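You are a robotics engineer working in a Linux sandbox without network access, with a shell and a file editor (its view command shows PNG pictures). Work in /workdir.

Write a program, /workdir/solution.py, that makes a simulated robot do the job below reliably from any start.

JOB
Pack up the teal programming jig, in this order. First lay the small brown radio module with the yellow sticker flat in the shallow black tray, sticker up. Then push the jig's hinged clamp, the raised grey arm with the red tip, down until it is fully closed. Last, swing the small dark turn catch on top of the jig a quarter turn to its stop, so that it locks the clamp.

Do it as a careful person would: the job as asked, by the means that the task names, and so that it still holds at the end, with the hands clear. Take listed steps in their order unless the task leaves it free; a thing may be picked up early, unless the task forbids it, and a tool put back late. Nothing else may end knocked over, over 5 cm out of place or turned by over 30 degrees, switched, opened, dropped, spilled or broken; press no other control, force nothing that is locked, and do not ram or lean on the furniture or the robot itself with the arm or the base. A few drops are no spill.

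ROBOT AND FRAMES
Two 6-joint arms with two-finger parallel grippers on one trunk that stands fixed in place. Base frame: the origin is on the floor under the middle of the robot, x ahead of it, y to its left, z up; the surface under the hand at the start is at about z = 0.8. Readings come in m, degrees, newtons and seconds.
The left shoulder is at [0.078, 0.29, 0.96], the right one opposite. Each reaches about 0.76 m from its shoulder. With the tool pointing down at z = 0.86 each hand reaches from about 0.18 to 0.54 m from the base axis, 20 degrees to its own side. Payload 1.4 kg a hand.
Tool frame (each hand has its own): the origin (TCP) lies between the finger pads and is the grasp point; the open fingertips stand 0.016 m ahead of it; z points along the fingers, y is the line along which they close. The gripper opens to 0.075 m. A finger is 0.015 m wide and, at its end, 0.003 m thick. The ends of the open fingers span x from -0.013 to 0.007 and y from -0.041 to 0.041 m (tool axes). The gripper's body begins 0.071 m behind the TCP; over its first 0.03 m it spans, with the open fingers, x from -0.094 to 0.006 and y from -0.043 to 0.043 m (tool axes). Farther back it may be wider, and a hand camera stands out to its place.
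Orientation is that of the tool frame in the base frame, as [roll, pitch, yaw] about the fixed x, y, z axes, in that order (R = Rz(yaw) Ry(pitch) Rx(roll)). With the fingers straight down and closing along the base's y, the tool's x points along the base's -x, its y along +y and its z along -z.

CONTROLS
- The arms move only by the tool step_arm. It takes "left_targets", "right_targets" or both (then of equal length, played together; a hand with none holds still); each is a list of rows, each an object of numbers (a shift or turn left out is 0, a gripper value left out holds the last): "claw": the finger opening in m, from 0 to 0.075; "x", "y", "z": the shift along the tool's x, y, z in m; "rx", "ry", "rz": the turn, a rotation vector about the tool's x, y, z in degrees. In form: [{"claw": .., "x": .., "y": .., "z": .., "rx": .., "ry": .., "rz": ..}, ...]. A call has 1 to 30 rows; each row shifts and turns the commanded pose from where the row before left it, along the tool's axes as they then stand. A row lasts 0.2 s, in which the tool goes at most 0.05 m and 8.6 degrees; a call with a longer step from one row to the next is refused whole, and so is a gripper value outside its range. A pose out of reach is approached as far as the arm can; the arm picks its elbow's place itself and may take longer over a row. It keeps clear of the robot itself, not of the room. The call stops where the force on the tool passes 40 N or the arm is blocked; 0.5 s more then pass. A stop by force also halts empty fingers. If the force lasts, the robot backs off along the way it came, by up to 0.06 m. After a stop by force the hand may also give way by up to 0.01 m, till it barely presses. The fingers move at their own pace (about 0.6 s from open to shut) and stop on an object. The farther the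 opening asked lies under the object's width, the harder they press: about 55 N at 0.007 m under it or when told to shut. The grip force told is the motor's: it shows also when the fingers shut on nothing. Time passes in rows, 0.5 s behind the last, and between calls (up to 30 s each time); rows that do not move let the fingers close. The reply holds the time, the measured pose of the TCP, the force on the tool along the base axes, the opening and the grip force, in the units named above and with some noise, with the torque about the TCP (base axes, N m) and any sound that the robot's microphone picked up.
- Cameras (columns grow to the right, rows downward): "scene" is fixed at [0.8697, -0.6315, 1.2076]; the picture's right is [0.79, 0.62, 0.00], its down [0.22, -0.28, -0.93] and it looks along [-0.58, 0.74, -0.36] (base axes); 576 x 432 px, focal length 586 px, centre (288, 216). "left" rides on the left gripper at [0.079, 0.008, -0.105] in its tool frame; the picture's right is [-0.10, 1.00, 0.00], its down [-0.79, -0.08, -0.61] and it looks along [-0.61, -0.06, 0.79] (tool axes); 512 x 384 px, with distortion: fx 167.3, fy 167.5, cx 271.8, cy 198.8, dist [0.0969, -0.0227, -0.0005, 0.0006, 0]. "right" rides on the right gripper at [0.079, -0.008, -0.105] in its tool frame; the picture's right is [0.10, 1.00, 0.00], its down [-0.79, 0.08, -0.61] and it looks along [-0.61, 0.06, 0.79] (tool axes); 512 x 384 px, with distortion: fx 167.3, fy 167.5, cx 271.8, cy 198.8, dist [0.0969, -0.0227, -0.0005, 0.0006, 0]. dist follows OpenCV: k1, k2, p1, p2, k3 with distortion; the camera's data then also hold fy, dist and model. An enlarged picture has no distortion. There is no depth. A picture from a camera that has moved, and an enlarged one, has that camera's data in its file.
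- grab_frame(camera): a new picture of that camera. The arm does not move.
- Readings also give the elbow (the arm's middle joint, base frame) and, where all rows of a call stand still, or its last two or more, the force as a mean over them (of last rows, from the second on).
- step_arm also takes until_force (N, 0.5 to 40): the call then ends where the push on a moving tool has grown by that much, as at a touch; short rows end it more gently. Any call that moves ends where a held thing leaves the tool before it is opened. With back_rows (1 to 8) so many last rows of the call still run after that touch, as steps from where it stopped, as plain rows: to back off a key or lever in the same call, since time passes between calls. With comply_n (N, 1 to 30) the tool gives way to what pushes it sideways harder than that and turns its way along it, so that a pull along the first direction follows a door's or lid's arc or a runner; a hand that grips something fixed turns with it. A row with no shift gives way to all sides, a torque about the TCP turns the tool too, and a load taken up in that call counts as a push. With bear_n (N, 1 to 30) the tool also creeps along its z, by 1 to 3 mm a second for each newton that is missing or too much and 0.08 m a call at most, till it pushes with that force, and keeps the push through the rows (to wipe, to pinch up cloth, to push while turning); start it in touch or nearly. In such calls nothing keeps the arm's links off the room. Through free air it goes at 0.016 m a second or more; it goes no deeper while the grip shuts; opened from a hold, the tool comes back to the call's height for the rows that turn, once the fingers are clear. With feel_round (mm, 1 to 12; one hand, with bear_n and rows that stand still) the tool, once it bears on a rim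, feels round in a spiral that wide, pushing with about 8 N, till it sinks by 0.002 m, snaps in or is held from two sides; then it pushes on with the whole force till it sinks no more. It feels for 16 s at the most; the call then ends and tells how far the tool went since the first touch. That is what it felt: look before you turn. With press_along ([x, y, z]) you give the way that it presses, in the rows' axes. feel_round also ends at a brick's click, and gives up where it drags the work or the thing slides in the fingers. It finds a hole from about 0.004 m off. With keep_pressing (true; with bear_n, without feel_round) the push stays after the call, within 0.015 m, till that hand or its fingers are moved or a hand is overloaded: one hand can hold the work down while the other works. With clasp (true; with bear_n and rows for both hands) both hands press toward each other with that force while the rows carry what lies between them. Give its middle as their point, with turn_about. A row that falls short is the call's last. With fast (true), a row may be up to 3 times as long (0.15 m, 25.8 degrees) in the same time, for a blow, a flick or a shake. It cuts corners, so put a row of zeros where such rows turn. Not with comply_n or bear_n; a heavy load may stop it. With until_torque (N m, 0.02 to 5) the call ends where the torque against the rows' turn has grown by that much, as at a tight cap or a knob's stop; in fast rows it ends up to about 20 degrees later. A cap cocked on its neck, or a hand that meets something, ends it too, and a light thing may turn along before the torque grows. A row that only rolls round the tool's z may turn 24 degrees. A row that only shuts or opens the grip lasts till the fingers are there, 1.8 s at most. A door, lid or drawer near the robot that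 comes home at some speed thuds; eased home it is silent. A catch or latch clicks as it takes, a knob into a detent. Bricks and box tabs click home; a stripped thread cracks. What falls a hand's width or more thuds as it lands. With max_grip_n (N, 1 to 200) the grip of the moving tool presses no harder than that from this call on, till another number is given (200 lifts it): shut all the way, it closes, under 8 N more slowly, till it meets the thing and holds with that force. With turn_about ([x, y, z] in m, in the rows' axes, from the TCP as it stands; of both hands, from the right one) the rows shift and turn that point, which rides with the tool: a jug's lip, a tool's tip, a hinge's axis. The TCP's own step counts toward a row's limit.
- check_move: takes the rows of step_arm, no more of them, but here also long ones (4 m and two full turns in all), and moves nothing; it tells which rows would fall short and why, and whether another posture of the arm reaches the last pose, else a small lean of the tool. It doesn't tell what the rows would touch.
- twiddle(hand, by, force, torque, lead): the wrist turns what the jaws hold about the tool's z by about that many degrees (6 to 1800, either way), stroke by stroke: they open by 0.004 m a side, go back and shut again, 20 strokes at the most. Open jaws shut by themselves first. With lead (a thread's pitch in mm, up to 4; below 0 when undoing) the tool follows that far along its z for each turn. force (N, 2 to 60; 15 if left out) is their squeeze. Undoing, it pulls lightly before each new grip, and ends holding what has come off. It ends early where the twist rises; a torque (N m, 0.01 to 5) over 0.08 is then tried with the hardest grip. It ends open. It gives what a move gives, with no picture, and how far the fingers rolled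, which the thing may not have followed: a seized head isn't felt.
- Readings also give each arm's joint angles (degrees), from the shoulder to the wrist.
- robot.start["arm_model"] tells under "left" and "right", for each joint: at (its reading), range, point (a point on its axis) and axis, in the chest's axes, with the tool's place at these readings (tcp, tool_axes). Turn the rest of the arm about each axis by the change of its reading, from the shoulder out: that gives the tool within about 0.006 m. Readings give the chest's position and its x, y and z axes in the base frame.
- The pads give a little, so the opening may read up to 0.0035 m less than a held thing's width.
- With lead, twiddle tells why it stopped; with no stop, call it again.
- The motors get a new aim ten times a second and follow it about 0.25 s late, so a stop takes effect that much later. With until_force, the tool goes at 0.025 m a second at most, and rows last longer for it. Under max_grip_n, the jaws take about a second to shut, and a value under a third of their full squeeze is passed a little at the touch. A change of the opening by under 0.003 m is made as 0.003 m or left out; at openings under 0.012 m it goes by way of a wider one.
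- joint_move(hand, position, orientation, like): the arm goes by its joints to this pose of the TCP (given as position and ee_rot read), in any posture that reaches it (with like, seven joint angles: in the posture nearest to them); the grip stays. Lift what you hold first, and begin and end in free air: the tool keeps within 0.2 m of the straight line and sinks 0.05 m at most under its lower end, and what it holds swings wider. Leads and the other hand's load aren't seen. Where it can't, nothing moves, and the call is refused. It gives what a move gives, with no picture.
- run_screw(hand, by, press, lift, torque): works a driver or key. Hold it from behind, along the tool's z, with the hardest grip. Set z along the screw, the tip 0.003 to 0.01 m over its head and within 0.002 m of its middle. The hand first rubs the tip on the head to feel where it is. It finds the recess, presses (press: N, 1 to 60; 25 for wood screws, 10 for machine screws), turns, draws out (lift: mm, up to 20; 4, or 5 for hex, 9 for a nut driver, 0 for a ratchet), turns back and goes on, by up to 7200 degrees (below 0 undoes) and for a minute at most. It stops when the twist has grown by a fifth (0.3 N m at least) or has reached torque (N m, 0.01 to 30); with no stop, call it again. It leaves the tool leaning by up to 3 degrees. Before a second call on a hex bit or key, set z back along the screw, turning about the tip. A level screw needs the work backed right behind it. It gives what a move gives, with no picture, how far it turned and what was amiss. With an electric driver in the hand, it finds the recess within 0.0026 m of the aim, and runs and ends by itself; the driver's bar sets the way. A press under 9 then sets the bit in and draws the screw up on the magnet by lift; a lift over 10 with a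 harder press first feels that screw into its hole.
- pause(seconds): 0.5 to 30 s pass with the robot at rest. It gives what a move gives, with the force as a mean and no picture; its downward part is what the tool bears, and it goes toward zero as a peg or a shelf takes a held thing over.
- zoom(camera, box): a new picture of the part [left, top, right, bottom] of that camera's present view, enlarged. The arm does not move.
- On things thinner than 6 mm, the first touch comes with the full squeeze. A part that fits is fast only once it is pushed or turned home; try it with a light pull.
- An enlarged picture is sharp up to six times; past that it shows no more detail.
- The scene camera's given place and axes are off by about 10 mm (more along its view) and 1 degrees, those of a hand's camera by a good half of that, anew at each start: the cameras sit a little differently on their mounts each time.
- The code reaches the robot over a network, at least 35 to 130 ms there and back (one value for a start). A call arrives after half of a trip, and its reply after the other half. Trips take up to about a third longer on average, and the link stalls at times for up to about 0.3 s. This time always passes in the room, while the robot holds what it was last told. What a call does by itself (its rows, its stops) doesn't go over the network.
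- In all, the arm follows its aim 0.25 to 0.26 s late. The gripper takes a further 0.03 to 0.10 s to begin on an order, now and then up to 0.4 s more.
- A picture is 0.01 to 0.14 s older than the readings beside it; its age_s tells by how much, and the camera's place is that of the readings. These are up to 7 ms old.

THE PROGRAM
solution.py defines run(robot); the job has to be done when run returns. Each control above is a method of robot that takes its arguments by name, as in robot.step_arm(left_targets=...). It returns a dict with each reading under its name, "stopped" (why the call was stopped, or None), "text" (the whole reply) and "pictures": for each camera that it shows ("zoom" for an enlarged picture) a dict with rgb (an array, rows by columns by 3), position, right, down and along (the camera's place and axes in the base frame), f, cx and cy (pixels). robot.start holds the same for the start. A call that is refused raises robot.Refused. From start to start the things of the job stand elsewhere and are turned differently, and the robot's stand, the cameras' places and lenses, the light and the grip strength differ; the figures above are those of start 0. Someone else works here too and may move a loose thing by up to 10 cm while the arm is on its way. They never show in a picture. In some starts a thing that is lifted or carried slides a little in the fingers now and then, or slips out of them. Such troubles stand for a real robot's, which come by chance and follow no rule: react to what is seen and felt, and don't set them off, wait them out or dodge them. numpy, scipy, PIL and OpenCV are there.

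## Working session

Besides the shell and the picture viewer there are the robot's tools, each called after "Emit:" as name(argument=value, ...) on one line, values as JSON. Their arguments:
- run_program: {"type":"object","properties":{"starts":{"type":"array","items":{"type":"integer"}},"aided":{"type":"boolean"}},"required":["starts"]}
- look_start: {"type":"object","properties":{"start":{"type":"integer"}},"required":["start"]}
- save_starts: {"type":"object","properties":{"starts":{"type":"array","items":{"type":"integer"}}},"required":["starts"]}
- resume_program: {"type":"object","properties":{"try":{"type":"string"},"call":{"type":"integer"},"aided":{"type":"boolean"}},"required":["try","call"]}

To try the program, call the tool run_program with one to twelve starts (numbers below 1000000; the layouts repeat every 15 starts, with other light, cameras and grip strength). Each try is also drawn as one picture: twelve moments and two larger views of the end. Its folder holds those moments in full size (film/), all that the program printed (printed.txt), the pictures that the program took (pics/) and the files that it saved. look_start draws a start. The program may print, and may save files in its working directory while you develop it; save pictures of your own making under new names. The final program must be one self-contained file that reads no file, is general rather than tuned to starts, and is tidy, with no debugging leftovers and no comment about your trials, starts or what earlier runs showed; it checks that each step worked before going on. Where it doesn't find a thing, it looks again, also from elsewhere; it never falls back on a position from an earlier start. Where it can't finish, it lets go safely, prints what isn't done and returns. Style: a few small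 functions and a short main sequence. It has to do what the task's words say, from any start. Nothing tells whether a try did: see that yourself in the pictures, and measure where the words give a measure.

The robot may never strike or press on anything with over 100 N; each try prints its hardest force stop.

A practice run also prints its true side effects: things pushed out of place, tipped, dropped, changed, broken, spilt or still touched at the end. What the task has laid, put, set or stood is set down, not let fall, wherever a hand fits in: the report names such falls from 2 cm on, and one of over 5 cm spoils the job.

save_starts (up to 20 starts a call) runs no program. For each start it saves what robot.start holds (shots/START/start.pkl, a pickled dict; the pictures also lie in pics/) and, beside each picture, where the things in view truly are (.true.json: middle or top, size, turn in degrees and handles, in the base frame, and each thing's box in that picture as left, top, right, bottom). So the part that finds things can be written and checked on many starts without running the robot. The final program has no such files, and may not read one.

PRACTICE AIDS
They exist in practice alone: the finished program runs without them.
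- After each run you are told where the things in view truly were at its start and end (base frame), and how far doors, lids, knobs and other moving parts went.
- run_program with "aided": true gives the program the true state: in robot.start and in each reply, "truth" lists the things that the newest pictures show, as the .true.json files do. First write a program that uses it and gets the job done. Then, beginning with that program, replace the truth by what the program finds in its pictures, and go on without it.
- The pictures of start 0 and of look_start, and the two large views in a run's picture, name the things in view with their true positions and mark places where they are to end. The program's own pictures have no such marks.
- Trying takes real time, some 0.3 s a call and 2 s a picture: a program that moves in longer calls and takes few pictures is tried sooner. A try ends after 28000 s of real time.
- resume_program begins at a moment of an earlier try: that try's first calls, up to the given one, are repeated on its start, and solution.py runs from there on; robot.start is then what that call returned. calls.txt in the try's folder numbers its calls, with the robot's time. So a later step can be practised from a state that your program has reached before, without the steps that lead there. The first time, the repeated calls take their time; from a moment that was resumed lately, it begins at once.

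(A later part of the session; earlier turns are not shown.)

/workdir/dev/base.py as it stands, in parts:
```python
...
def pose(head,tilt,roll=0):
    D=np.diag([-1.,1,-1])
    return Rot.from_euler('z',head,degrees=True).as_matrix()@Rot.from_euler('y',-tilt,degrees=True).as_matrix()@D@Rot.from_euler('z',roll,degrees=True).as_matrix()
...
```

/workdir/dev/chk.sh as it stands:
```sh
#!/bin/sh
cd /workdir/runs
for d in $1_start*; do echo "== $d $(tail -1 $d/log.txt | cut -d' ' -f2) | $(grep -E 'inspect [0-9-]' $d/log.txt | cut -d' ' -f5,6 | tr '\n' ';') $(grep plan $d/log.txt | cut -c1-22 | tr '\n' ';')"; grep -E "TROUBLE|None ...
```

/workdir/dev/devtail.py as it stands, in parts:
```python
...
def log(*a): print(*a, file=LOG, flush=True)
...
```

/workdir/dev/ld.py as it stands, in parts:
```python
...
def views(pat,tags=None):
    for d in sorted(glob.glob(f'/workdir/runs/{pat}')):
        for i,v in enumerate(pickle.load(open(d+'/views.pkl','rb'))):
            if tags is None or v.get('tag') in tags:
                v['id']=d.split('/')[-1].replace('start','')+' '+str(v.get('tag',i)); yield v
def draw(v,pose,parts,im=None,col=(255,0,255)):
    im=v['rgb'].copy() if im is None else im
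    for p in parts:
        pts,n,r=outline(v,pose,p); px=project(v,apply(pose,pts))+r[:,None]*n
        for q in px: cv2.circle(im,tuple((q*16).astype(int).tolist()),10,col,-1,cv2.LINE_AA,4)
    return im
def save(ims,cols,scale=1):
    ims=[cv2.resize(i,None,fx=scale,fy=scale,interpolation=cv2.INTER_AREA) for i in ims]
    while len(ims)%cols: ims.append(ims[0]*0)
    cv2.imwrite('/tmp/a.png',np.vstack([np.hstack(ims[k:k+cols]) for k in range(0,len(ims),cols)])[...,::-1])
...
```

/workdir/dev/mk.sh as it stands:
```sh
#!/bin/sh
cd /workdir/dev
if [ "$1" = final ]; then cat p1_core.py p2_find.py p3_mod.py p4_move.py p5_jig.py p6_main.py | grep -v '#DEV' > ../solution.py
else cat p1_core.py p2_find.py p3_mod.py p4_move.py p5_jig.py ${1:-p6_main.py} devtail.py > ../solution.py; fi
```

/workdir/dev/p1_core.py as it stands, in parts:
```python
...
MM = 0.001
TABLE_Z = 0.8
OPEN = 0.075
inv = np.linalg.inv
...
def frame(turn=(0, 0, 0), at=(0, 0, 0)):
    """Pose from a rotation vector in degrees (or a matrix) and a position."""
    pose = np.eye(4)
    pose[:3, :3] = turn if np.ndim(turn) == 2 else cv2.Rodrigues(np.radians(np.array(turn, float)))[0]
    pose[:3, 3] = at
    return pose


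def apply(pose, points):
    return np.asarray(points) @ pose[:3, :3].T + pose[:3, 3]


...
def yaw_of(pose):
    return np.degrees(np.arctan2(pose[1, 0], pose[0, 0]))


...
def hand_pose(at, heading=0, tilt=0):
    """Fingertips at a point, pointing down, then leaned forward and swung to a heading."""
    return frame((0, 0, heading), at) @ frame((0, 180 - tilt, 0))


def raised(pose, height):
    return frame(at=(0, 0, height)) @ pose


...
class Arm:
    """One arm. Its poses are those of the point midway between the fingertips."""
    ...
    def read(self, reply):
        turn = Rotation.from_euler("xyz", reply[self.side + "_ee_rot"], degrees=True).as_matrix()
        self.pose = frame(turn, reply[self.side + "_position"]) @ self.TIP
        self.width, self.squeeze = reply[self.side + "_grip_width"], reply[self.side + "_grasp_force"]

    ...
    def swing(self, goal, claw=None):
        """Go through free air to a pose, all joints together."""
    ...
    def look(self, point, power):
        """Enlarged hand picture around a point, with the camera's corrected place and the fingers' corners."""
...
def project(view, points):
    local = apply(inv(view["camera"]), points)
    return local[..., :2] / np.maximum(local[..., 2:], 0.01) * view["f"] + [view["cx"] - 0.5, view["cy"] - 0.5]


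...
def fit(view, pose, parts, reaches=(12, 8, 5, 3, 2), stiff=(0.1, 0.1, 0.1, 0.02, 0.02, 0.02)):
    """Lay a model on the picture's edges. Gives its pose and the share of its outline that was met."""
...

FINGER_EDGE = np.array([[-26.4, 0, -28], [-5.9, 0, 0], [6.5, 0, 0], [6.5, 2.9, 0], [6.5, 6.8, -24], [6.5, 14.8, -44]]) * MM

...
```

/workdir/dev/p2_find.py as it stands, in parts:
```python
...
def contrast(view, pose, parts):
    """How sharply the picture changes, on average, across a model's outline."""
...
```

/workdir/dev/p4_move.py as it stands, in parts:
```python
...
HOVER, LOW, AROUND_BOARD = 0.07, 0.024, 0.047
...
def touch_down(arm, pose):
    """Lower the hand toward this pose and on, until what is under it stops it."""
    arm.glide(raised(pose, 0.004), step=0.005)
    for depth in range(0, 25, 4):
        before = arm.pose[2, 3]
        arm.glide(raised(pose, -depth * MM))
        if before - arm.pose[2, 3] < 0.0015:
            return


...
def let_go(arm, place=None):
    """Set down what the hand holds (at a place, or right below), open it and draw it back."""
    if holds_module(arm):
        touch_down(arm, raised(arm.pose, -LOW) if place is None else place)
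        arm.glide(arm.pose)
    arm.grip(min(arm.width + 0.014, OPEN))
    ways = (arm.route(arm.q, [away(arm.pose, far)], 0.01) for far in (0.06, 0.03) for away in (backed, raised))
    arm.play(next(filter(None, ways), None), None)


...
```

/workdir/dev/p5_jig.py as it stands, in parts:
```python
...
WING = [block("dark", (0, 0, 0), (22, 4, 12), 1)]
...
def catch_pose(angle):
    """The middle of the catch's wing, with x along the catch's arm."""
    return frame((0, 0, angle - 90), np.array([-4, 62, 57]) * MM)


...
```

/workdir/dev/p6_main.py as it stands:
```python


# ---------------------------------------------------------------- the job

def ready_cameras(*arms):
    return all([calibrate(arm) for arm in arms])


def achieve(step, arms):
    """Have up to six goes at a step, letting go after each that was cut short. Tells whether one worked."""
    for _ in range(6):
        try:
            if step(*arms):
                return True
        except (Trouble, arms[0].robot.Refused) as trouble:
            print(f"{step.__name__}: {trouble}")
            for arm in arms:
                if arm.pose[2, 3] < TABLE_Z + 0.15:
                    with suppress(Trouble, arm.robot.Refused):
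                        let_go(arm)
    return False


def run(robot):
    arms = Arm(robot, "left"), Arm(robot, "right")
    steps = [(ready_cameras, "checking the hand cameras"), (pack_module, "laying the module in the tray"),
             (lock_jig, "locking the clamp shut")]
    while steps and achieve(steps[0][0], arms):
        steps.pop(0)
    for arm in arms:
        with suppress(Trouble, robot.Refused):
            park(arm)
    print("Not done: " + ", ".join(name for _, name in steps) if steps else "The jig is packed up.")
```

Emit:
run_program(starts=[8,14,1])

```text
start 8: the program ran to its end; ended at 59 s after 23 calls; force stops 0; side effects: none; picture: runs/020_start8/film.png
truly, at the start (base frame, m): spare radio module with the yellow sticker middle [0.452, -0.009, 0.805], turned -148.0 degrees; black module tray middle [0.361, -0.304, 0.804], turned -38.0 degrees; jig clamp middle [0.696, 0.074, 0.881], turned to 105.0 degrees (shut 0.0, open 105.0); jig turn catch middle [0.643, 0.102, 0.852], turned to 90.0 degrees (shut 0.0, open 90.0); START key middle [0.604, -0.008, 0.83], slid to -0.0 (shut 0.0, open 0.002); spare radio module with the orange sticker middle [0.338, -0.45, 0.805], turned -90.0 degrees; module programming jig middle [0.64, 0.04, 0.823], turned -90.0 degrees; tester contact arm middle [0.599, -0.306, 0.834], turned to -40.0 degrees (shut -40.0, open 0.0)
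truly, at the end (base frame, m): spare radio module with the yellow sticker middle [0.452, -0.009, 0.805], turned -148.0 degrees; black module tray middle [0.361, -0.304, 0.804], turned -38.0 degrees; jig clamp middle [0.696, 0.074, 0.881], turned to 105.0 degrees (shut 0.0, open 105.0); jig turn catch middle [0.643, 0.102, 0.852], turned to 90.0 degrees (shut 0.0, open 90.0); spare radio module with the orange sticker middle [0.338, -0.45, 0.805], turned -90.0 degrees; spare radio module with the blue sticker middle [0.338, -0.55, 0.805], turned -90.0 degrees; coin cell marked A middle [0.565, -0.45, 0.802], turned 30.0 degrees; tester contact arm middle [0.599, -0.306, 0.834], turned to -40.0 degrees (shut -40.0, open 0.0); coin cell tester middle [0.59, -0.33, 0.811], turned -90.0 degrees; bronze pocket drive middle [0.67, -0.46, 0.804], turned -78.0 degrees; START key middle [0.604, -0.008, 0.83], slid to -0.0 (shut 0.0, open 0.002); memory stick middle [0.697, -0.296, 0.804], turned -11.0 degrees; module programming jig middle [0.64, 0.04, 0.823], turned -90.0 degrees
truly, parts that move: jig clamp turns from 0 (shut) to 105 (open) degrees: 105 at the start, 105 to 105 on the way, 105 at the end; jig turn catch turns from 0 (shut) to 90 (open) degrees: 90 at the start, 90 to 90 on the way, 90 at the end; START key slides from 0 (shut) to 2 (open) mm: -0 at the start, -0 to -0 on the way, -0 at the end; tester contact arm turns from -40 (shut) to 0 (open) degrees: -40 at the start, -40 to -40 on the way, -40 at the end; METER key slides from 0 (shut) to 2 (open) mm: -0 at the start, -0 to -0 on the way, -0 at the end
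20,70 0.28 [  7.8  -8.7 -13.5] | 45,70 0.69 [ 1.9 -8.8  6.3] | 60,70 0.70 [ 2.  -8.7  6.2] | 75,70 0.86 [ 2.  -8.7  6. ] | 60,90 0.64 [ 2.2 -8.9  5.6] | 40,90 0.82 [ 2.  -8.8  6.1] | 20,90 0.82 [ 2.  -8.8  6.3] | 20,105 a place is out of reach

start 14: the program ran to its end; ended at 57 s after 23 calls; force stops 0; side effects: none; picture: runs/020_start14/film.png
truly, at the start (base frame, m): spare radio module with the yellow sticker middle [0.317, 0.082, 0.805], turned -51.0 degrees; black module tray middle [0.44, -0.135, 0.804], turned -117.0 degrees; jig clamp middle [0.646, 0.074, 0.881], turned to 105.0 degrees (shut 0.0, open 105.0); jig turn catch middle [0.593, 0.102, 0.852], turned to 90.0 degrees (shut 0.0, open 90.0); START key middle [0.554, -0.008, 0.83], slid to -0.0 (shut 0.0, open 0.002); module programming jig middle [0.59, 0.04, 0.823], turned -90.0 degrees; tester contact arm middle [0.549, -0.306, 0.834], turned to -40.0 degrees (shut -40.0, open 0.0); coin cell tester middle [0.54, -0.33, 0.811], turned -90.0 degrees; spare radio module with the orange sticker middle [0.282, -0.45, 0.805], turned -90.0 degrees
truly, at the end (base frame, m): spare radio module with the yellow sticker middle [0.317, 0.082, 0.805], turned -51.0 degrees; black module tray middle [0.44, -0.135, 0.804], turned -117.0 degrees; jig clamp middle [0.646, 0.074, 0.881], turned to 105.0 degrees (shut 0.0, open 105.0); jig turn catch middle [0.593, 0.102, 0.852], turned to 90.0 degrees (shut 0.0, open 90.0); spare radio module with the orange sticker middle [0.282, -0.45, 0.805], turned -90.0 degrees; coin cell marked B middle [0.503, -0.486, 0.802], turned 30.0 degrees; spare radio module with the blue sticker middle [0.282, -0.55, 0.805], turned -90.0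 degrees; coin cell tester middle [0.54, -0.33, 0.811], turned -90.0 degrees; bronze pocket drive middle [0.62, -0.46, 0.804], turned -78.0 degrees; START key middle [0.554, -0.008, 0.83], slid to -0.0 (shut 0.0, open 0.002); memory stick middle [0.647, -0.296, 0.804], turned -11.0 degrees; module programming jig middle [0.59, 0.04, 0.823], turned -90.0 degrees; black card reader middle [0.693, -0.445, 0.807], turned -98.0 degrees; HALT key middle [0.728, -0.335, 0.84], slid to -0.0 (shut 0.0, open 0.002); SAVE key middle [0.728, -0.301, 0.84], slid to -0.0 (shut 0.0, open 0.002); FLASH key middle [0.728, -0.267, 0.84], slid to -0.0 (shut 0.0, open 0.002)
truly, parts that move: jig clamp turns from 0 (shut) to 105 (open) degrees: 105 at the start, 105 to 105 on the way, 105 at the end; jig turn catch turns from 0 (shut) to 90 (open) degrees: 90 at the start, 90 to 90 on the way, 90 at the end; START key slides from 0 (shut) to 2 (open) mm: -0 at the start, -0 to -0 on the way, -0 at the end; tester contact arm turns from -40 (shut) to 0 (open) degrees: -40 at the start, -40 to -40 on the way, -40 at the end; METER key slides from 0 (shut) to 2 (open) mm: -0 at the start, -0 to -0 on the way, -0 at the end; LOG key slides from 0 (shut) to 2 (open) mm: -0 at the start, -0 to -0 on the way, -0 at the end; FLASH key slides from 0 (shut) to 2 (open) mm: -0 at the start, -0 to -0 on the way, -0 at the end; HALT key slides from 0 (shut) to 2 (open) mm: -0 at the start, -0 to -0 on the way, -0 at the end
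20,70 0.38 [-1.  -2.7  7.9] | 45,70 0.79 [ 2.7 -5.3  1.6] | 60,70 0.79 [ 2.7 -5.3  1.6] | 75,70 0.83 [ 2.7 -5.3  1.5] | 60,90 0.70 [ 2.9 -5.3  1.1] | 40,90 0.82 [ 2.8 -5.2  1.3] | 20,90 0.82 [ 2.7 -5.2  1.3] | 20,105 a place is out of reach

start 1: the program ran to its end; ended at 58 s after 23 calls; force stops 0; side effects: none; picture: runs/020_start1/film.png
truly, at the start (base frame, m): spare radio module with the yellow sticker middle [0.361, -0.007, 0.805], turned 51.0 degrees; black module tray middle [0.363, -0.244, 0.804], turned 9.0 degrees; jig clamp middle [0.696, 0.024, 0.881], turned to 105.0 degrees (shut 0.0, open 105.0); jig turn catch middle [0.643, 0.052, 0.852], turned to 90.0 degrees (shut 0.0, open 90.0); START key middle [0.604, -0.058, 0.83], slid to -0.0 (shut 0.0, open 0.002); module programming jig middle [0.64, -0.01, 0.823], turned -90.0 degrees
truly, at the end (base frame, m): spare radio module with the yellow sticker middle [0.361, -0.007, 0.805], turned 51.0 degrees; black module tray middle [0.363, -0.244, 0.804], turned 9.0 degrees; jig clamp middle [0.696, 0.024, 0.881], turned to 105.0 degrees (shut 0.0, open 105.0); jig turn catch middle [0.643, 0.052, 0.852], turned to 90.0 degrees (shut 0.0, open 90.0); spare radio module with the orange sticker middle [0.305, -0.5, 0.805], turned -90.0 degrees; tester contact arm middle [0.599, -0.356, 0.834], turned to -40.0 degrees (shut -40.0, open 0.0); coin cell tester middle [0.59, -0.38, 0.811], turned -90.0 degrees; START key middle [0.604, -0.058, 0.83], slid to -0.0 (shut 0.0, open 0.002); memory stick middle [0.697, -0.346, 0.804], turned -11.0 degrees; module programming jig middle [0.64, -0.01, 0.823], turned -90.0 degrees
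truly, parts that move: jig clamp turns from 0 (shut) to 105 (open) degrees: 105 at the start, 105 to 105 on the way, 105 at the end; jig turn catch turns from 0 (shut) to 90 (open) degrees: 90 at the start, 90 to 90 on the way, 90 at the end; START key slides from 0 (shut) to 2 (open) mm: -0 at the start, -0 to -0 on the way, -0 at the end; tester contact arm turns from -40 (shut) to 0 (open) degrees: -40 at the start, -40 to -40 on the way, -40 at the end; SAVE key slides from 0 (shut) to 2 (open) mm: -0 at the start, -0 to -0 on the way, -0 at the end
20,70 0.64 [1.6 2.3 2.8] | 45,70 0.71 [1.3 2.2 4. ] | 60,70 0.78 [1.6 2.4 3. ] | 75,70 0.91 [1.6 2.4 3. ] | 60,90 0.73 [1.8 2.3 2.6] | 40,90 0.90 [1.6 2.3 3.1] | 20,90 0.90 [1.6 2.4 3.2] | 20,105 a place is out of reach
```

```bash
cd /workdir/dev; python - <<'EOF'
def sub(fn, a, b):
    s = open(fn).read(); assert s.count(a) == 1, (fn, a, s.count(a)); open(fn, "w").write(s.replace(a, b))
s = open("p1_core.py").read()
sub("p1_core.py", s[s.index("FINGER_EDGE = "):], '''FINGER_EDGE = MM * np.array([[-26.4, 0, -28], [-5.9, 0, 0], [6.5, 0, 0], [6.5, 2.9, 0], [6.5, 6.8, -24],
                             [6.5, 14.8, -44]]) + (0, OPEN / 2, 0)
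FINGERS = [dict(tone="dark", points=FINGER_EDGE, rounding=0, order=range(6)),
           dict(tone="dark", points=FINGER_EDGE * (1, -1, 1), rounding=0, order=range(5, -1, -1))]


def park(arm, heading=20, tilt=70):
    """Hold the open hand up and out to its own side."""
    arm.swing(hand_pose((0.38, 0.4 * arm.sign, 1.05), heading * arm.sign, tilt), OPEN)


def calibrate(arm):
    """Correct the hand camera's given place by the outline of the open fingers, seen against a clear background."""
    best, reaches, stiff = 0.5, (30, 20, 12, 8, 5, 3, 3), (5, 5, 5, 0.05, 0.05, 0.05)
    for heading, tilt in ((20, 90), (20, 70), (45, 90), (70, 70), (-10, 80)):
        park(arm, heading, tilt)
        view = arm.look(apply(arm.pose, (0, 0, -0.012)), 3)
        seen, share = max((fit(view, arm.pose @ frame(at=shift), FINGERS, reaches, stiff)
                           for shift in itertools.product((-0.008, 0, 0.008), repeat=3)), key=lambda f: f[1])
        log("   calib", arm.side, heading, tilt, round(share, 2), (inv(seen) @ arm.pose @ arm.mount)[:3, 3] / MM)  #DEV
        if share > best:
            best, arm.mount = share, inv(seen) @ arm.pose @ arm.mount
        if best > 0.75:
            return
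''')
sub("p4_move.py", "for depth in range(0, 25, 4):", "for depth in range(0, 41, 4):")
sub("p4_move.py", "raised(arm.pose, -LOW) if place is None else place", "raised(arm.pose, -0.008) if place is None else place")
open("p6_main.py", "w").write('''

# ---------------------------------------------------------------- the job

def achieve(step, arms):
    """Have up to six goes at a step, letting go after each that was cut short. Tells whether one worked."""
    for _ in range(6):
        try:
            if step(*arms):
                return True
        except (Trouble, arms[0].robot.Refused) as trouble:
            print(f"{step.__name__}: {trouble}")
            for arm in arms:
                if arm.pose[2, 3] < TABLE_Z + 0.15:
                    with suppress(Trouble, arm.robot.Refused):
                        let_go(arm)
    return False


def run(robot):
    arms = Arm(robot, "left"), Arm(robot, "right")
    for arm in arms:
        with suppress(Trouble, robot.Refused):
            calibrate(arm)
    if not achieve(pack_module, arms):
        print("Not done: the module is not in the tray, the clamp is not closed and the catch is not turned.")
    elif not achieve(lock_jig, arms):
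        print("Not done: the clamp is not seen closed and locked by its catch. The module is in the tray.")
    else:
        print("The jig is packed up.")
    for arm in arms:
        with suppress(Trouble, robot.Refused):
            park(arm)
''')
EOF
sed -i 's/| $(grep -E .inspect/| $(grep calib\\  $d\/log.txt | awk "{print \\$5}" | tr "\\n" " ")| $(grep -E '"'"'inspect/' chk.sh; cat chk.sh; ./mk.sh
```

```text
#!/bin/sh
cd /workdir/runs
for d in $1_start*; do echo "== $d $(tail -1 $d/log.txt | cut -d' ' -f2) | $(grep calib\  $d/log.txt | awk "{print \$5}" | tr "\n" " ")| $(grep -E 'inspect [0-9-]' $d/log.txt | cut -d' ' -f5,6 | tr '\n' ';') $(grep plan $d/log.txt | cut -c1-22 | tr '\n' ';')"; grep -E "TROUBLE|None|!!|heard: [^c]|slid|left the" $d/log.txt | cut -c1-220; done
```

Emit:
run_program(starts=[49,51,52,56,57,60,65,68])

```text
start 49: the program ran to its end; ended at 232 s after 107 calls; force stops 0; side effects: none; picture: runs/021_start49/film.png
truly, at the start (base frame, m): spare radio module with the yellow sticker middle [0.426, 0.072, 0.805], turned 9.0 degrees; black module tray middle [0.397, -0.091, 0.804], turned -111.0 degrees; jig clamp middle [0.646, 0.074, 0.881], turned to 105.0 degrees (shut 0.0, open 105.0); jig turn catch middle [0.593, 0.102, 0.852], turned to 90.0 degrees (shut 0.0, open 90.0); spare radio module with the orange sticker middle [0.39, -0.274, 0.805], turned -90.0 degrees; START key middle [0.554, -0.008, 0.83], slid to -0.0 (shut 0.0, open 0.002); module programming jig middle [0.59, 0.04, 0.823], turned -90.0 degrees; spare radio module with the blue sticker middle [0.39, -0.374, 0.805], turned -90.0 degrees; tester contact arm middle [0.549, -0.306, 0.834], turned to -40.0 degrees (shut -40.0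, open 0.0); coin cell tester middle [0.54, -0.33, 0.811], turned -90.0 degrees
truly, at the end (base frame, m): spare radio module with the yellow sticker middle [0.395, -0.091, 0.807], turned -23.0 degrees; black module tray middle [0.397, -0.091, 0.804], turned -111.0 degrees; jig clamp middle [0.59, 0.074, 0.846], turned to -0.0 degrees (shut 0.0, open 105.0); jig turn catch middle [0.585, 0.095, 0.852], turned to -0.0 degrees (shut 0.0, open 90.0); spare radio module with the blue sticker middle [0.39, -0.374, 0.805], turned -90.0 degrees; spare radio module with the orange sticker middle [0.39, -0.274, 0.805], turned -90.0 degrees; coin cell marked A middle [0.515, -0.45, 0.802], turned 30.0 degrees; coin cell marked B middle [0.503, -0.486, 0.802], turned 30.0 degrees; tester contact arm middle [0.549, -0.306, 0.834], turned to -40.0 degrees (shut -40.0, open 0.0); coin cell tester middle [0.54, -0.33, 0.811], turned -90.0 degrees; coin cell marked C middle [0.515, -0.522, 0.802], turned 30.0 degrees; bronze pocket drive middle [0.62, -0.46, 0.804], turned -78.0 degrees; memory stick middle [0.647, -0.296, 0.804], turned -11.0 degrees; black card reader middle [0.693, -0.445, 0.807], turned -98.0 degrees; HALT key middle [0.728, -0.335, 0.84], slid to -0.0 (shut 0.0, open 0.002); SAVE key middle [0.728, -0.301, 0.84], slid to -0.0 (shut 0.0, open 0.002)
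truly, parts that move: jig clamp turns from 0 (shut) to 105 (open) degrees: 105 at the start, -0 to 105 on the way, -0 at the end; jig turn catch turns from 0 (shut) to 90 (open) degrees: 90 at the start, -0 to 90 on the way, -0 at the end; START key slides from 0 (shut) to 2 (open) mm: -0 at the start, -0 to -0 on the way, -0 at the end; tester contact arm turns from -40 (shut) to 0 (open) degrees: -40 at the start, -40 to -40 on the way, -40 at the end; PING key slides from 0 (shut) to 2 (open) mm: -0 at the start, -0 to -0 on the way, -0 at the end; SAVE key slides from 0 (shut) to 2 (open) mm: -0 at the start, -0 to -0 on the way, -0 at the end; HALT key slides from 0 (shut) to 2 (open) mm: -0 at the start, -0 to -0 on the way, -0 at the end; LOG key slides from 0 (shut) to 2 (open) mm: -0 at the start, -0 to -0 on the way, -0 at the end
The jig is packed up.

start 51: the program ran to its end; ended at 217 s after 98 calls; force stops 0; side effects: none; picture: runs/021_start51/film.png
truly, at the start (base frame, m): spare radio module with the yellow sticker middle [0.488, 0.055, 0.805], turned 5.0 degrees; black module tray middle [0.485, -0.167, 0.804], turned -88.0 degrees; jig clamp middle [0.696, 0.074, 0.881], turned to 105.0 degrees (shut 0.0, open 105.0); jig turn catch middle [0.643, 0.102, 0.852], turned to 90.0 degrees (shut 0.0, open 90.0); START key middle [0.604, -0.008, 0.83], slid to -0.0 (shut 0.0, open 0.002); spare radio module with the orange sticker middle [0.362, -0.45, 0.805], turned -90.0 degrees; tester contact arm middle [0.599, -0.306, 0.834], turned to -40.0 degrees (shut -40.0, open 0.0); module programming jig middle [0.64, 0.04, 0.823], turned -90.0 degrees; coin cell tester middle [0.59, -0.33, 0.811], turned -90.0 degrees
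truly, at the end (base frame, m): spare radio module with the yellow sticker middle [0.487, -0.167, 0.807], turned 1.0 degrees; black module tray middle [0.486, -0.167, 0.804], turned -88.0 degrees; jig clamp middle [0.641, 0.074, 0.846], turned to -0.0 degrees (shut 0.0, open 105.0); jig turn catch middle [0.636, 0.095, 0.852], turned to -0.0 degrees (shut 0.0, open 90.0); coin cell marked A middle [0.565, -0.45, 0.802], turned 30.0 degrees; coin cell marked B middle [0.553, -0.486, 0.802], turned 30.0 degrees; tester contact arm middle [0.599, -0.306, 0.834], turned to -40.0 degrees (shut -40.0, open 0.0); coin cell tester middle [0.59, -0.33, 0.811], turned -90.0 degrees; coin cell marked C middle [0.565, -0.522, 0.802], turned 30.0 degrees; bronze pocket drive middle [0.67, -0.46, 0.804], turned -78.0 degrees; memory stick middle [0.697, -0.296, 0.804], turned -11.0 degrees
truly, parts that move: jig clamp turns from 0 (shut) to 105 (open) degrees: 105 at the start, -0 to 105 on the way, -0 at the end; jig turn catch turns from 0 (shut) to 90 (open) degrees: 90 at the start, -0 to 90 on the way, -0 at the end; START key slides from 0 (shut) to 2 (open) mm: -0 at the start, -0 to -0 on the way, -0 at the end; tester contact arm turns from -40 (shut) to 0 (open) degrees: -40 at the start, -40 to -40 on the way, -40 at the end; FLASH key slides from 0 (shut) to 2 (open) mm: -0 at the start, -0 to -0 on the way, -0 at the end; METER key slides from 0 (shut) to 2 (open) mm: -0 at the start, -0 to -0 on the way, -0 at the end; PING key slides from 0 (shut) to 2 (open) mm: -0 at the start, -0 to -0 on the way, -0 at the end; LOG key slides from 0 (shut) to 2 (open) mm: -0 at the start, -0 to -0 on the way, -0 at the end
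The jig is packed up.

start 52: the program ran to its end; ended at 209 s after 96 calls; force stops 0; side effects: none; picture: runs/021_start52/film.png
truly, at the start (base frame, m): spare radio module with the yellow sticker middle [0.418, 0.015, 0.805], turned -128.0 degrees; black module tray middle [0.399, -0.236, 0.804], turned 60.0 degrees; jig clamp middle [0.646, 0.074, 0.881], turned to 105.0 degrees (shut 0.0, open 105.0); jig turn catch middle [0.593, 0.102, 0.852], turned to 90.0 degrees (shut 0.0, open 90.0); START key middle [0.554, -0.008, 0.83], slid to -0.0 (shut 0.0, open 0.002); tester contact arm middle [0.549, -0.306, 0.834], turned to -40.0 degrees (shut -40.0, open 0.0); module programming jig middle [0.59, 0.04, 0.823], turned -90.0 degrees; coin cell tester middle [0.54, -0.33, 0.811], turned -90.0 degrees; spare radio module with the orange sticker middle [0.458, -0.45, 0.805], turned -90.0 degrees; memory stick middle [0.647, -0.296, 0.804], turned -11.0 degrees; coin cell marked A middle [0.515, -0.45, 0.802], turned 30.0 degrees
truly, at the end (base frame, m): spare radio module with the yellow sticker middle [0.406, -0.237, 0.807], turned 157.0 degrees; black module tray middle [0.399, -0.236, 0.804], turned 60.0 degrees; jig clamp middle [0.59, 0.074, 0.846], turned to -0.0 degrees (shut 0.0, open 105.0); jig turn catch middle [0.586, 0.095, 0.852], turned to -0.0 degrees (shut 0.0, open 90.0); spare radio module with the orange sticker middle [0.458, -0.45, 0.805], turned -90.0 degrees; coin cell marked A middle [0.515, -0.45, 0.802], turned 30.0 degrees; tester contact arm middle [0.549, -0.306, 0.834], turned to -40.0 degrees (shut -40.0, open 0.0); coin cell marked B middle [0.503, -0.486, 0.802], turned 30.0 degrees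; coin cell tester middle [0.54, -0.33, 0.811], turned -90.0 degrees; coin cell marked C middle [0.515, -0.522, 0.802], turned 30.0 degrees; bronze pocket drive middle [0.62, -0.46, 0.804], turned -78.0 degrees; memory stick middle [0.647, -0.296, 0.804], turned -11.0 degrees; black card reader middle [0.693, -0.445, 0.807], turned -98.0 degrees; HALT key middle [0.728, -0.335, 0.84], slid to -0.0 (shut 0.0, open 0.002); SAVE key middle [0.728, -0.301, 0.84], slid to -0.0 (shut 0.0, open 0.002)
truly, parts that move: jig clamp turns from 0 (shut) to 105 (open) degrees: 105 at the start, -0 to 105 on the way, -0 at the end; jig turn catch turns from 0 (shut) to 90 (open) degrees: 90 at the start, -0 to 90 on the way, -0 at the end; START key slides from 0 (shut) to 2 (open) mm: -0 at the start, -0 to -0 on the way, -0 at the end; tester contact arm turns from -40 (shut) to 0 (open) degrees: -40 at the start, -40 to -40 on the way, -40 at the end; METER key slides from 0 (shut) to 2 (open) mm: -0 at the start, -0 to -0 on the way, -0 at the end; FLASH key slides from 0 (shut) to 2 (open) mm: -0 at the start, -0 to -0 on the way, -0 at the end; PING key slides from 0 (shut) to 2 (open) mm: -0 at the start, -0 to -0 on the way, -0 at the end; LOG key slides from 0 (shut) to 2 (open) mm: -0 at the start, -0 to -0 on the way, -0 at the end
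The jig is packed up.

start 56: the program ran to its end; ended at 213 s after 93 calls; force stops 0; side effects: none; picture: runs/021_start56/film.png
truly, at the start (base frame, m): spare radio module with the yellow sticker middle [0.497, 0.095, 0.805], turned 166.0 degrees; black module tray middle [0.349, -0.023, 0.804], turned -50.0 degrees; jig clamp middle [0.696, 0.074, 0.881], turned to 105.0 degrees (shut 0.0, open 105.0); jig turn catch middle [0.643, 0.102, 0.852], turned to 90.0 degrees (shut 0.0, open 90.0); spare radio module with the orange sticker middle [0.44, -0.256, 0.805], turned -90.0 degrees; spare radio module with the blue sticker middle [0.44, -0.356, 0.805], turned -90.0 degrees; START key middle [0.604, -0.008, 0.83], slid to -0.0 (shut 0.0, open 0.002); module programming jig middle [0.64, 0.04, 0.823], turned -90.0 degrees; tester contact arm middle [0.599, -0.306, 0.834], turned to -40.0 degrees (shut -40.0, open 0.0)
truly, at the end (base frame, m): spare radio module with the yellow sticker middle [0.347, -0.024, 0.807], turned -146.0 degrees; black module tray middle [0.349, -0.022, 0.804], turned -50.0 degrees; jig clamp middle [0.64, 0.074, 0.846], turned to -0.0 degrees (shut 0.0, open 105.0); jig turn catch middle [0.635, 0.095, 0.852], turned to -0.0 degrees (shut 0.0, open 90.0); spare radio module with the blue sticker middle [0.44, -0.356, 0.805], turned -90.0 degrees; spare radio module with the orange sticker middle [0.44, -0.256, 0.805], turned -90.0 degrees; coin cell marked A middle [0.565, -0.45, 0.802], turned 30.0 degrees; coin cell marked B middle [0.553, -0.486, 0.802], turned 30.0 degrees; tester contact arm middle [0.599, -0.306, 0.834], turned to -40.0 degrees (shut -40.0, open 0.0); coin cell tester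 middle [0.59, -0.33, 0.811], turned -90.0 degrees; coin cell marked C middle [0.565, -0.522, 0.802], turned 30.0 degrees; bronze pocket drive middle [0.67, -0.46, 0.804], turned -78.0 degrees; memory stick middle [0.697, -0.296, 0.804], turned -11.0 degrees
truly, parts that move: jig clamp turns from 0 (shut) to 105 (open) degrees: 105 at the start, -0 to 105 on the way, -0 at the end; jig turn catch turns from 0 (shut) to 90 (open) degrees: 90 at the start, -0 to 90 on the way, -0 at the end; START key slides from 0 (shut) to 2 (open) mm: -0 at the start, -0 to -0 on the way, -0 at the end; tester contact arm turns from -40 (shut) to 0 (open) degrees: -40 at the start, -40 to -40 on the way, -40 at the end; LOG key slides from 0 (shut) to 2 (open) mm: -0 at the start, -0 to -0 on the way, -0 at the end; METER key slides from 0 (shut) to 2 (open) mm: -0 at the start, -0 to -0 on the way, -0 at the end; SAVE key slides from 0 (shut) to 2 (open) mm: -0 at the start, -0 to -0 on the way, -0 at the end; HALT key slides from 0 (shut) to 2 (open) mm: -0 at the start, -0 to -0 on the way, -0 at the end
The jig is packed up.

start 57: the program ran to its end; ended at 213 s after 101 calls; force stops 0; side effects: none; picture: runs/021_start57/film.png
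truly, at the start (base frame, m): spare radio module with the yellow sticker middle [0.359, 0.11, 0.805], turned 82.0 degrees; black module tray middle [0.277, -0.109, 0.804], turned -166.0 degrees; jig clamp middle [0.646, 0.074, 0.881], turned to 105.0 degrees (shut 0.0, open 105.0); jig turn catch middle [0.593, 0.102, 0.852], turned to 90.0 degrees (shut 0.0, open 90.0); START key middle [0.554, -0.008, 0.83], slid to -0.0 (shut 0.0, open 0.002); module programming jig middle [0.59, 0.04, 0.823], turned -90.0 degrees; tester contact arm middle [0.549, -0.306, 0.834], turned to -40.0 degrees (shut -40.0, open 0.0); spare radio module with the orange sticker middle [0.293, -0.45, 0.805], turned -90.0 degrees; coin cell tester middle [0.54, -0.33, 0.811], turned -90.0 degrees
truly, at the end (base frame, m): spare radio module with the yellow sticker middle [0.278, -0.107, 0.807], turned 52.0 degrees; black module tray middle [0.277, -0.109, 0.804], turned -166.0 degrees; jig clamp middle [0.591, 0.075, 0.846], turned to -0.0 degrees (shut 0.0, open 105.0); jig turn catch middle [0.586, 0.096, 0.852], turned to -0.0 degrees (shut 0.0, open 90.0); spare radio module with the orange sticker middle [0.293, -0.45, 0.805], turned -90.0 degrees; coin cell marked A middle [0.515, -0.45, 0.802], turned 30.0 degrees; tester contact arm middle [0.549, -0.306, 0.834], turned to -40.0 degrees (shut -40.0, open 0.0); coin cell marked B middle [0.503, -0.486, 0.802], turned 30.0 degrees; coin cell tester middle [0.54, -0.33, 0.811], turned -90.0 degrees; coin cell marked C middle [0.515, -0.522, 0.802], turned 30.0 degrees; bronze pocket drive middle [0.62, -0.46, 0.804], turned -78.0 degrees; memory stick middle [0.647, -0.296, 0.804], turned -11.0 degrees; black card reader middle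 [0.693, -0.444, 0.807], turned -98.0 degrees; HALT key middle [0.728, -0.335, 0.84], slid to -0.0 (shut 0.0, open 0.002); SAVE key middle [0.728, -0.301, 0.84], slid to -0.0 (shut 0.0, open 0.002); FLASH key middle [0.728, -0.267, 0.84], slid to -0.0 (shut 0.0, open 0.002)
truly, parts that move: jig clamp turns from 0 (shut) to 105 (open) degrees: 105 at the start, -0 to 105 on the way, -0 at the end; jig turn catch turns from 0 (shut) to 90 (open) degrees: 90 at the start, -0 to 90 on the way, -0 at the end; START key slides from 0 (shut) to 2 (open) mm: -0 at the start, -0 to -0 on the way, -0 at the end; tester contact arm turns from -40 (shut) to 0 (open) degrees: -40 at the start, -40 to -40 on the way, -40 at the end; LOG key slides from 0 (shut) to 2 (open) mm: -0 at the start, -0 to -0 on the way, -0 at the end; METER key slides from 0 (shut) to 2 (open) mm: -0 at the start, -0 to -0 on the way, -0 at the end; PING key slides from 0 (shut) to 2 (open) mm: -0 at the start, -0 to -0 on the way, -0 at the end; FLASH key slides from 0 (shut) to 2 (open) mm: -0 at the start, -0 to -0 on the way, -0 at the end
The jig is packed up.

start 60: the program ran to its end; ended at 203 s after 97 calls; force stops 0; side effects: none; picture: runs/021_start60/film.png
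truly, at the start (base frame, m): spare radio module with the yellow sticker middle [0.43, 0.002, 0.805], turned -5.0 degrees; black module tray middle [0.371, -0.191, 0.804], turned 60.0 degrees; jig clamp middle [0.646, 0.074, 0.881], turned to 105.0 degrees (shut 0.0, open 105.0); jig turn catch middle [0.593, 0.102, 0.852], turned to 90.0 degrees (shut 0.0, open 90.0); spare radio module with the orange sticker middle [0.39, -0.359, 0.805], turned -90.0 degrees; START key middle [0.554, -0.008, 0.83], slid to -0.0 (shut 0.0, open 0.002); tester contact arm middle [0.549, -0.306, 0.834], turned to -40.0 degrees (shut -40.0, open 0.0); module programming jig middle [0.59, 0.04, 0.823], turned -90.0 degrees; coin cell tester middle [0.54, -0.33, 0.811], turned -90.0 degrees; spare radio module with the blue sticker middle [0.39, -0.459, 0.805], turned -90.0 degrees; memory stick middle [0.647, -0.296, 0.804], turned -11.0 degrees; coin cell marked A middle [0.515, -0.45, 0.802], turned 30.0 degrees
truly, at the end (base frame, m): spare radio module with the yellow sticker middle [0.369, -0.19, 0.807], turned -20.0 degrees; black module tray middle [0.371, -0.191, 0.804], turned 60.0 degrees; jig clamp middle [0.59, 0.073, 0.846], turned to -0.0 degrees (shut 0.0, open 105.0); jig turn catch middle [0.585, 0.095, 0.852], turned to -0.0 degrees (shut 0.0, open 90.0); spare radio module with the orange sticker middle [0.39, -0.359, 0.805], turned -90.0 degrees; coin cell marked A middle [0.515, -0.45, 0.802], turned 30.0 degrees; tester contact arm middle [0.549, -0.306, 0.834], turned to -40.0 degrees (shut -40.0, open 0.0); coin cell marked B middle [0.503, -0.486, 0.802], turned 30.0 degrees; coin cell tester middle [0.54, -0.33, 0.811], turned -90.0 degrees; coin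 cell marked C middle [0.515, -0.522, 0.802], turned 30.0 degrees; bronze pocket drive middle [0.62, -0.46, 0.804], turned -78.0 degrees; memory stick middle [0.647, -0.296, 0.804], turned -11.0 degrees; black card reader middle [0.693, -0.445, 0.807], turned -98.0 degrees; HALT key middle [0.728, -0.335, 0.84], slid to -0.0 (shut 0.0, open 0.002); SAVE key middle [0.728, -0.301, 0.84], slid to -0.0 (shut 0.0, open 0.002); FLASH key middle [0.728, -0.267, 0.84], slid to -0.0 (shut 0.0, open 0.002)
truly, parts that move: jig clamp turns from 0 (shut) to 105 (open) degrees: 105 at the start, -0 to 105 on the way, -0 at the end; jig turn catch turns from 0 (shut) to 90 (open) degrees: 90 at the start, -0 to 90 on the way, -0 at the end; START key slides from 0 (shut) to 2 (open) mm: -0 at the start, -0 to -0 on the way, -0 at the end; tester contact arm turns from -40 (shut) to 0 (open) degrees: -40 at the start, -40 to -40 on the way, -40 at the end; FLASH key slides from 0 (shut) to 2 (open) mm: -0 at the start, -0 to -0 on the way, -0 at the end; METER key slides from 0 (shut) to 2 (open) mm: -0 at the start, -0 to -0 on the way, -0 at the end; HALT key slides from 0 (shut) to 2 (open) mm: -0 at the start, -0 to -0 on the way, -0 at the end; SAVE key slides from 0 (shut) to 2 (open) mm: -0 at the start, -0 to -0 on the way, -0 at the end
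The jig is packed up.

start 65: the program ran to its end; ended at 222 s after 100 calls; force stops 0; side effects: none; picture: runs/021_start65/film.png
truly, at the start (base frame, m): spare radio module with the yellow sticker middle [0.407, 0.071, 0.805], turned 95.0 degrees; black module tray middle [0.342, -0.214, 0.804], turned 11.0 degrees; jig clamp middle [0.696, 0.074, 0.881], turned to 105.0 degrees (shut 0.0, open 105.0); jig turn catch middle [0.643, 0.102, 0.852], turned to 90.0 degrees (shut 0.0, open 90.0); spare radio module with the orange sticker middle [0.299, -0.45, 0.805], turned -90.0 degrees; START key middle [0.604, -0.008, 0.83], slid to -0.0 (shut 0.0, open 0.002); module programming jig middle [0.64, 0.04, 0.823], turned -90.0 degrees; tester contact arm middle [0.599, -0.306, 0.834], turned to -40.0 degrees (shut -40.0, open 0.0); coin cell tester middle [0.59, -0.33, 0.811], turned -90.0 degrees
truly, at the end (base frame, m): spare radio module with the yellow sticker middle [0.345, -0.218, 0.807], turned 95.0 degrees; black module tray middle [0.342, -0.214, 0.804], turned 11.0 degrees; jig clamp middle [0.64, 0.074, 0.846], turned to -0.0 degrees (shut 0.0, open 105.0); jig turn catch middle [0.636, 0.095, 0.852], turned to -0.0 degrees (shut 0.0, open 90.0); spare radio module with the orange sticker middle [0.299, -0.45, 0.805], turned -90.0 degrees; spare radio module with the blue sticker middle [0.299, -0.55, 0.805], turned -90.0 degrees; coin cell marked A middle [0.565, -0.45, 0.802], turned 30.0 degrees; coin cell marked B middle [0.553, -0.486, 0.802], turned 30.0 degrees; tester contact arm middle [0.599, -0.306, 0.834], turned to -40.0 degrees (shut -40.0, open 0.0); coin cell tester middle [0.59, -0.33, 0.811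], turned -90.0 degrees; coin cell marked C middle [0.565, -0.522, 0.802], turned 30.0 degrees; bronze pocket drive middle [0.67, -0.46, 0.804], turned -78.0 degrees; memory stick middle [0.697, -0.296, 0.804], turned -11.0 degrees; black card reader middle [0.743, -0.445, 0.807], turned -98.0 degrees
truly, parts that move: jig clamp turns from 0 (shut) to 105 (open) degrees: 105 at the start, -0 to 105 on the way, -0 at the end; jig turn catch turns from 0 (shut) to 90 (open) degrees: 90 at the start, -0 to 90 on the way, -0 at the end; START key slides from 0 (shut) to 2 (open) mm: -0 at the start, -0 to -0 on the way, -0 at the end; tester contact arm turns from -40 (shut) to 0 (open) degrees: -40 at the start, -40 to -40 on the way, -40 at the end; METER key slides from 0 (shut) to 2 (open) mm: -0 at the start, -0 to -0 on the way, -0 at the end; HALT key slides from 0 (shut) to 2 (open) mm: -0 at the start, -0 to -0 on the way, -0 at the end; SAVE key slides from 0 (shut) to 2 (open) mm: -0 at the start, -0 to -0 on the way, -0 at the end; FLASH key slides from 0 (shut) to 2 (open) mm: -0 at the start, -0 to -0 on the way, -0 at the end
The jig is packed up.

start 68: the program ran to its end; ended at 239 s after 110 calls; force stops 0; side effects: none; picture: runs/021_start68/film.png
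truly, at the start (base frame, m): spare radio module with the yellow sticker middle [0.452, -0.009, 0.805], turned -148.0 degrees; black module tray middle [0.361, -0.304, 0.804], turned -38.0 degrees; jig clamp middle [0.696, 0.074, 0.881], turned to 105.0 degrees (shut 0.0, open 105.0); jig turn catch middle [0.643, 0.102, 0.852], turned to 90.0 degrees (shut 0.0, open 90.0); START key middle [0.604, -0.008, 0.83], slid to -0.0 (shut 0.0, open 0.002); module programming jig middle [0.64, 0.04, 0.823], turned -90.0 degrees; spare radio module with the orange sticker middle [0.338, -0.45, 0.805], turned -90.0 degrees; tester contact arm middle [0.599, -0.306, 0.834], turned to -40.0 degrees (shut -40.0, open 0.0)
truly, at the end (base frame, m): spare radio module with the yellow sticker middle [0.362, -0.308, 0.807], turned -131.0 degrees; black module tray middle [0.365, -0.308, 0.804], turned -38.0 degrees; jig clamp middle [0.64, 0.074, 0.846], turned to -0.0 degrees (shut 0.0, open 105.0); jig turn catch middle [0.636, 0.095, 0.852], turned to -0.0 degrees (shut 0.0, open 90.0); spare radio module with the orange sticker middle [0.338, -0.45, 0.805], turned -90.0 degrees; coin cell marked A middle [0.565, -0.45, 0.802], turned 30.0 degrees; coin cell marked B middle [0.553, -0.486, 0.802], turned 30.0 degrees; tester contact arm middle [0.599, -0.306, 0.834], turned to -40.0 degrees (shut -40.0, open 0.0); coin cell tester middle [0.59, -0.33, 0.811], turned -90.0 degrees; coin cell marked C middle [0.565, -0.522, 0.802], turned 30.0 degrees; bronze pocket drive middle [0.67, -0.46, 0.804], turned -78.0 degrees; memory stick middle [0.697, -0.296, 0.804], turned -11.0 degrees
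truly, parts that move: jig clamp turns from 0 (shut) to 105 (open) degrees: 105 at the start, -0 to 105 on the way, -0 at the end; jig turn catch turns from 0 (shut) to 90 (open) degrees: 90 at the start, -0 to 90 on the way, -0 at the end; START key slides from 0 (shut) to 2 (open) mm: -0 at the start, -0 to -0 on the way, -0 at the end; tester contact arm turns from -40 (shut) to 0 (open) degrees: -40 at the start, -40 to -40 on the way, -40 at the end; LOG key slides from 0 (shut) to 2 (open) mm: -0 at the start, -0 to -0 on the way, -0 at the end; PING key slides from 0 (shut) to 2 (open) mm: -0 at the start, -0 to -0 on the way, -0 at the end; FLASH key slides from 0 (shut) to 2 (open) mm: -0 at the start, -0 to -0 on the way, -0 at the end; console power switch turns from -12 (shut) to 12 (open) degrees: 12 at the start, 12 to 12 on the way, 12 at the end
pack_module: a place is out of reach
The jig is packed up.
```

```bash
cd /workdir/dev; ./chk.sh 021; grep -B7 -A3 TROUBLE ../runs/021_start68/log.txt | cut -c1-130; grep -h "push_catch n.* w 0.0" ../runs/021*/log.txt | awk 'NR%3==2' | cut -c1-120
```

```text
== 021_start49 232s | 0.99 0.86 | 105 85.2;0 82.1;0 34.2;0 0.9;    plan right 15 0 -25;
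   find_module #4 None
== 021_start51 217s | 0.99 0.89 | 105 86.1;0 83.8;0 31.6;0 -0.0;    plan right 25 0 -0.;
== 021_start52 209s | 0.93 0.89 | 103 84.5;0 84.7;0 32.9;0 0.8;    plan right 10 180 -;
== 021_start56 213s | 0.96 0.85 | 102 87.2;0 83.8;0 32.6;0 0.8;    plan left 10 180 39;
== 021_start57 213s | 0.98 0.66 0.83 | 101 85.9;0 86.1;0 35.4;0 1.3;    plan left 10 0 49.2;
== 021_start60 203s | 1.0 0.76 | 101 86.4;0 84.8;0 25.3;0 -8.7;    plan right 10 0 -25;
== 021_start65 222s | 1.0 0.78 | 101 85.6;0 85.3;0 32.9;0 0.8;    plan right 15 0 97.;
== 021_start68 239s | 0.97 0.89 | 105 88.5;0 87.2;0 35.8;0 0.4;    plan right 10 180 5;   plan right 10 180 5;
   TROUBLE a place is out of reach
 48s r pack_module/search n25 at [ 298.8 -149.3  998.6] err [-1.2  0.7 -1.4] F [-0.1 -1.7 -0.3] w 74.9
   find_module #2 [455.   -8.7 794. ] tilt [ 0.2 -0.1] yaw -144
   find_tray #2 [ 371.1 -305.5  810.1] tilt [-1.  1.] yaw 54
   plan right 10 180 51.23171363622754
 59s r achieve/pack_module n29 at [454.8  -8.4 870.7] err [-0.2  0.3 -0.4] F [-8.9 -6.7 -2.6] w 47.1
 60s r pack_module/close_in n1 at [454.8  -8.3 870.8] err [-0.2  0.4 -0.3] F [-7.  -4.9 -0.9] w 47.1
   find_module #3 [507.3 -48.8 806.8] tilt [ 2.3 -1.7] yaw -144
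   TROUBLE a place is out of reach
 63s r let_go/grip n1 at [455.1  -7.9 870.8] err [-0.4  0.3  0.4] F [-7.  -4.9 -1.5] w 61.1
 65s r achieve/let_go n4 at [450.7 -10.8 903.4] err [-0.1  0.1  3. ] F [8.5 5.6 2.6] w 61.1
 65s l pack_module/park n1 at [ 380.9  400.7 1047.5] err [ 0.9  0.7 -2.5] F [-0.5 -0.5 -2.1] w 74.9
 208s l lock_jig/push_catch n9 at [581.6 113.9 854.8] err [-6.4  2.3 -8.1] F [-9.1  3.5  0.8] w 0.0
 193s l lock_jig/push_catch n10 at [632.6 109.5 863.3] err [-7.   3.  -6.4] F [-8.   2.5  0.4] w 0.0
 184s l lock_jig/push_catch n10 at [587.5 118.6 845.9] err [-4.3  1.3 -2.6] F [-7.2  1.7  0.5] w 0.0
 188s l lock_jig/push_catch n10 at [636.5 116.1 847.6] err [-6.5  2.2 -8.6] F [-8.1  2.7  0.5] w 0.0
 189s l lock_jig/push_catch n10 at [586.7 111.9 857.7] err [-5.1  0.4 -2.1] F [-2.6 -0.9  3.2] w 0.0
 180s l lock_jig/push_catch n10 at [583.1 109.4 856.6] err [ -7.6   3.5 -10.3] F [-7.2  2.4  0.3] w 0.0
 196s l lock_jig/push_catch n10 at [632.6 111.1 858.5] err [-8.1  1.6 -7.8] F [-7.4  3.6  0.8] w 0.0
 213s l lock_jig/push_catch n9 at [638.  119.3 846.2] err [-4.2  1.6 -2.3] F [-10.6   4.5   0.4] w 0.0
```

```bash
cd /workdir/dev; cat > t27.py <<'EOF'
exec(open('ld.py').read()); exec(open('p3_mod.py').read()); exec(open('p4_move.py').read()); exec(open('p5_jig.py').read())
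import sys
ims=[]
for pat in sys.argv[1:]:
  for v in [v for v in views(pat) if 'jig' in v][-2:]:
    jig=v['jig']
    F=[fit(v, jig @ catch_pose(a), WING, (6, 4, 3, 2), (9, 9, 0.02, 0.5, 0.5, 0.5)) for a in range(0, 91, 15)]
    print(v['id'],[(round(yaw_of(inv(jig @ catch_pose(0)) @ w),1), round(s,2), round(contrast(v,w,WING),2)) for w,s in F[:4]])
    w,s=max(F,key=lambda f:f[1]*contrast(v,f[0],WING)); print('   ',(inv(jig@catch_pose(0))@w)[:3,3]/MM)
    c=project(v,w[:3,3]).astype(int); 
    for im in (v['rgb'],draw(v,w,WING)):
        ims.append(cv2.resize(cv2.getRectSubPix(np.ascontiguousarray(im),(130,130),(float(c[0]),float(c[1]))),None,fx=2.4,fy=2.4,interpolation=cv2.INTER_CUBIC))
save([(255*(i/255.)**0.6).astype('u1') for i in ims],4)
EOF
python t27.py 021_start60 021_start65 2>&1 | sed 's/np.float64//g'
```

```text
021_60 17 [((25.3), (0.7), np.float32(0.84)), ((25.1), (0.7), np.float32(0.84)), ((25.5), (0.7), np.float32(0.84)), ((27.6), (0.63), np.float32(0.84))]
    [ 0.75 -0.86 -0.5 ]
021_60 20 [((-8.7), (0.68), np.float32(0.83)), ((0.4), (0.64), np.float32(0.82)), ((0.8), (0.64), np.float32(0.82)), ((0.9), (0.64), np.float32(0.82))]
    [ 0.54 -0.48 -1.2 ]
021_65 17 [((32.6), (0.93), np.float32(0.89)), ((32.6), (0.93), np.float32(0.89)), ((32.7), (0.93), np.float32(0.89)), ((32.9), (0.93), np.float32(0.89))]
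    [ 0.03 -0.4  -0.78]
021_65 20 [((-0.1), (0.96), np.float32(0.91)), ((-0.7), (0.96), np.float32(0.91)), ((-0.5), (0.96), np.float32(0.91)), ((0.8), (0.96), np.float32(0.91))]
    [ 0.14 -0.33 -0.63]
```

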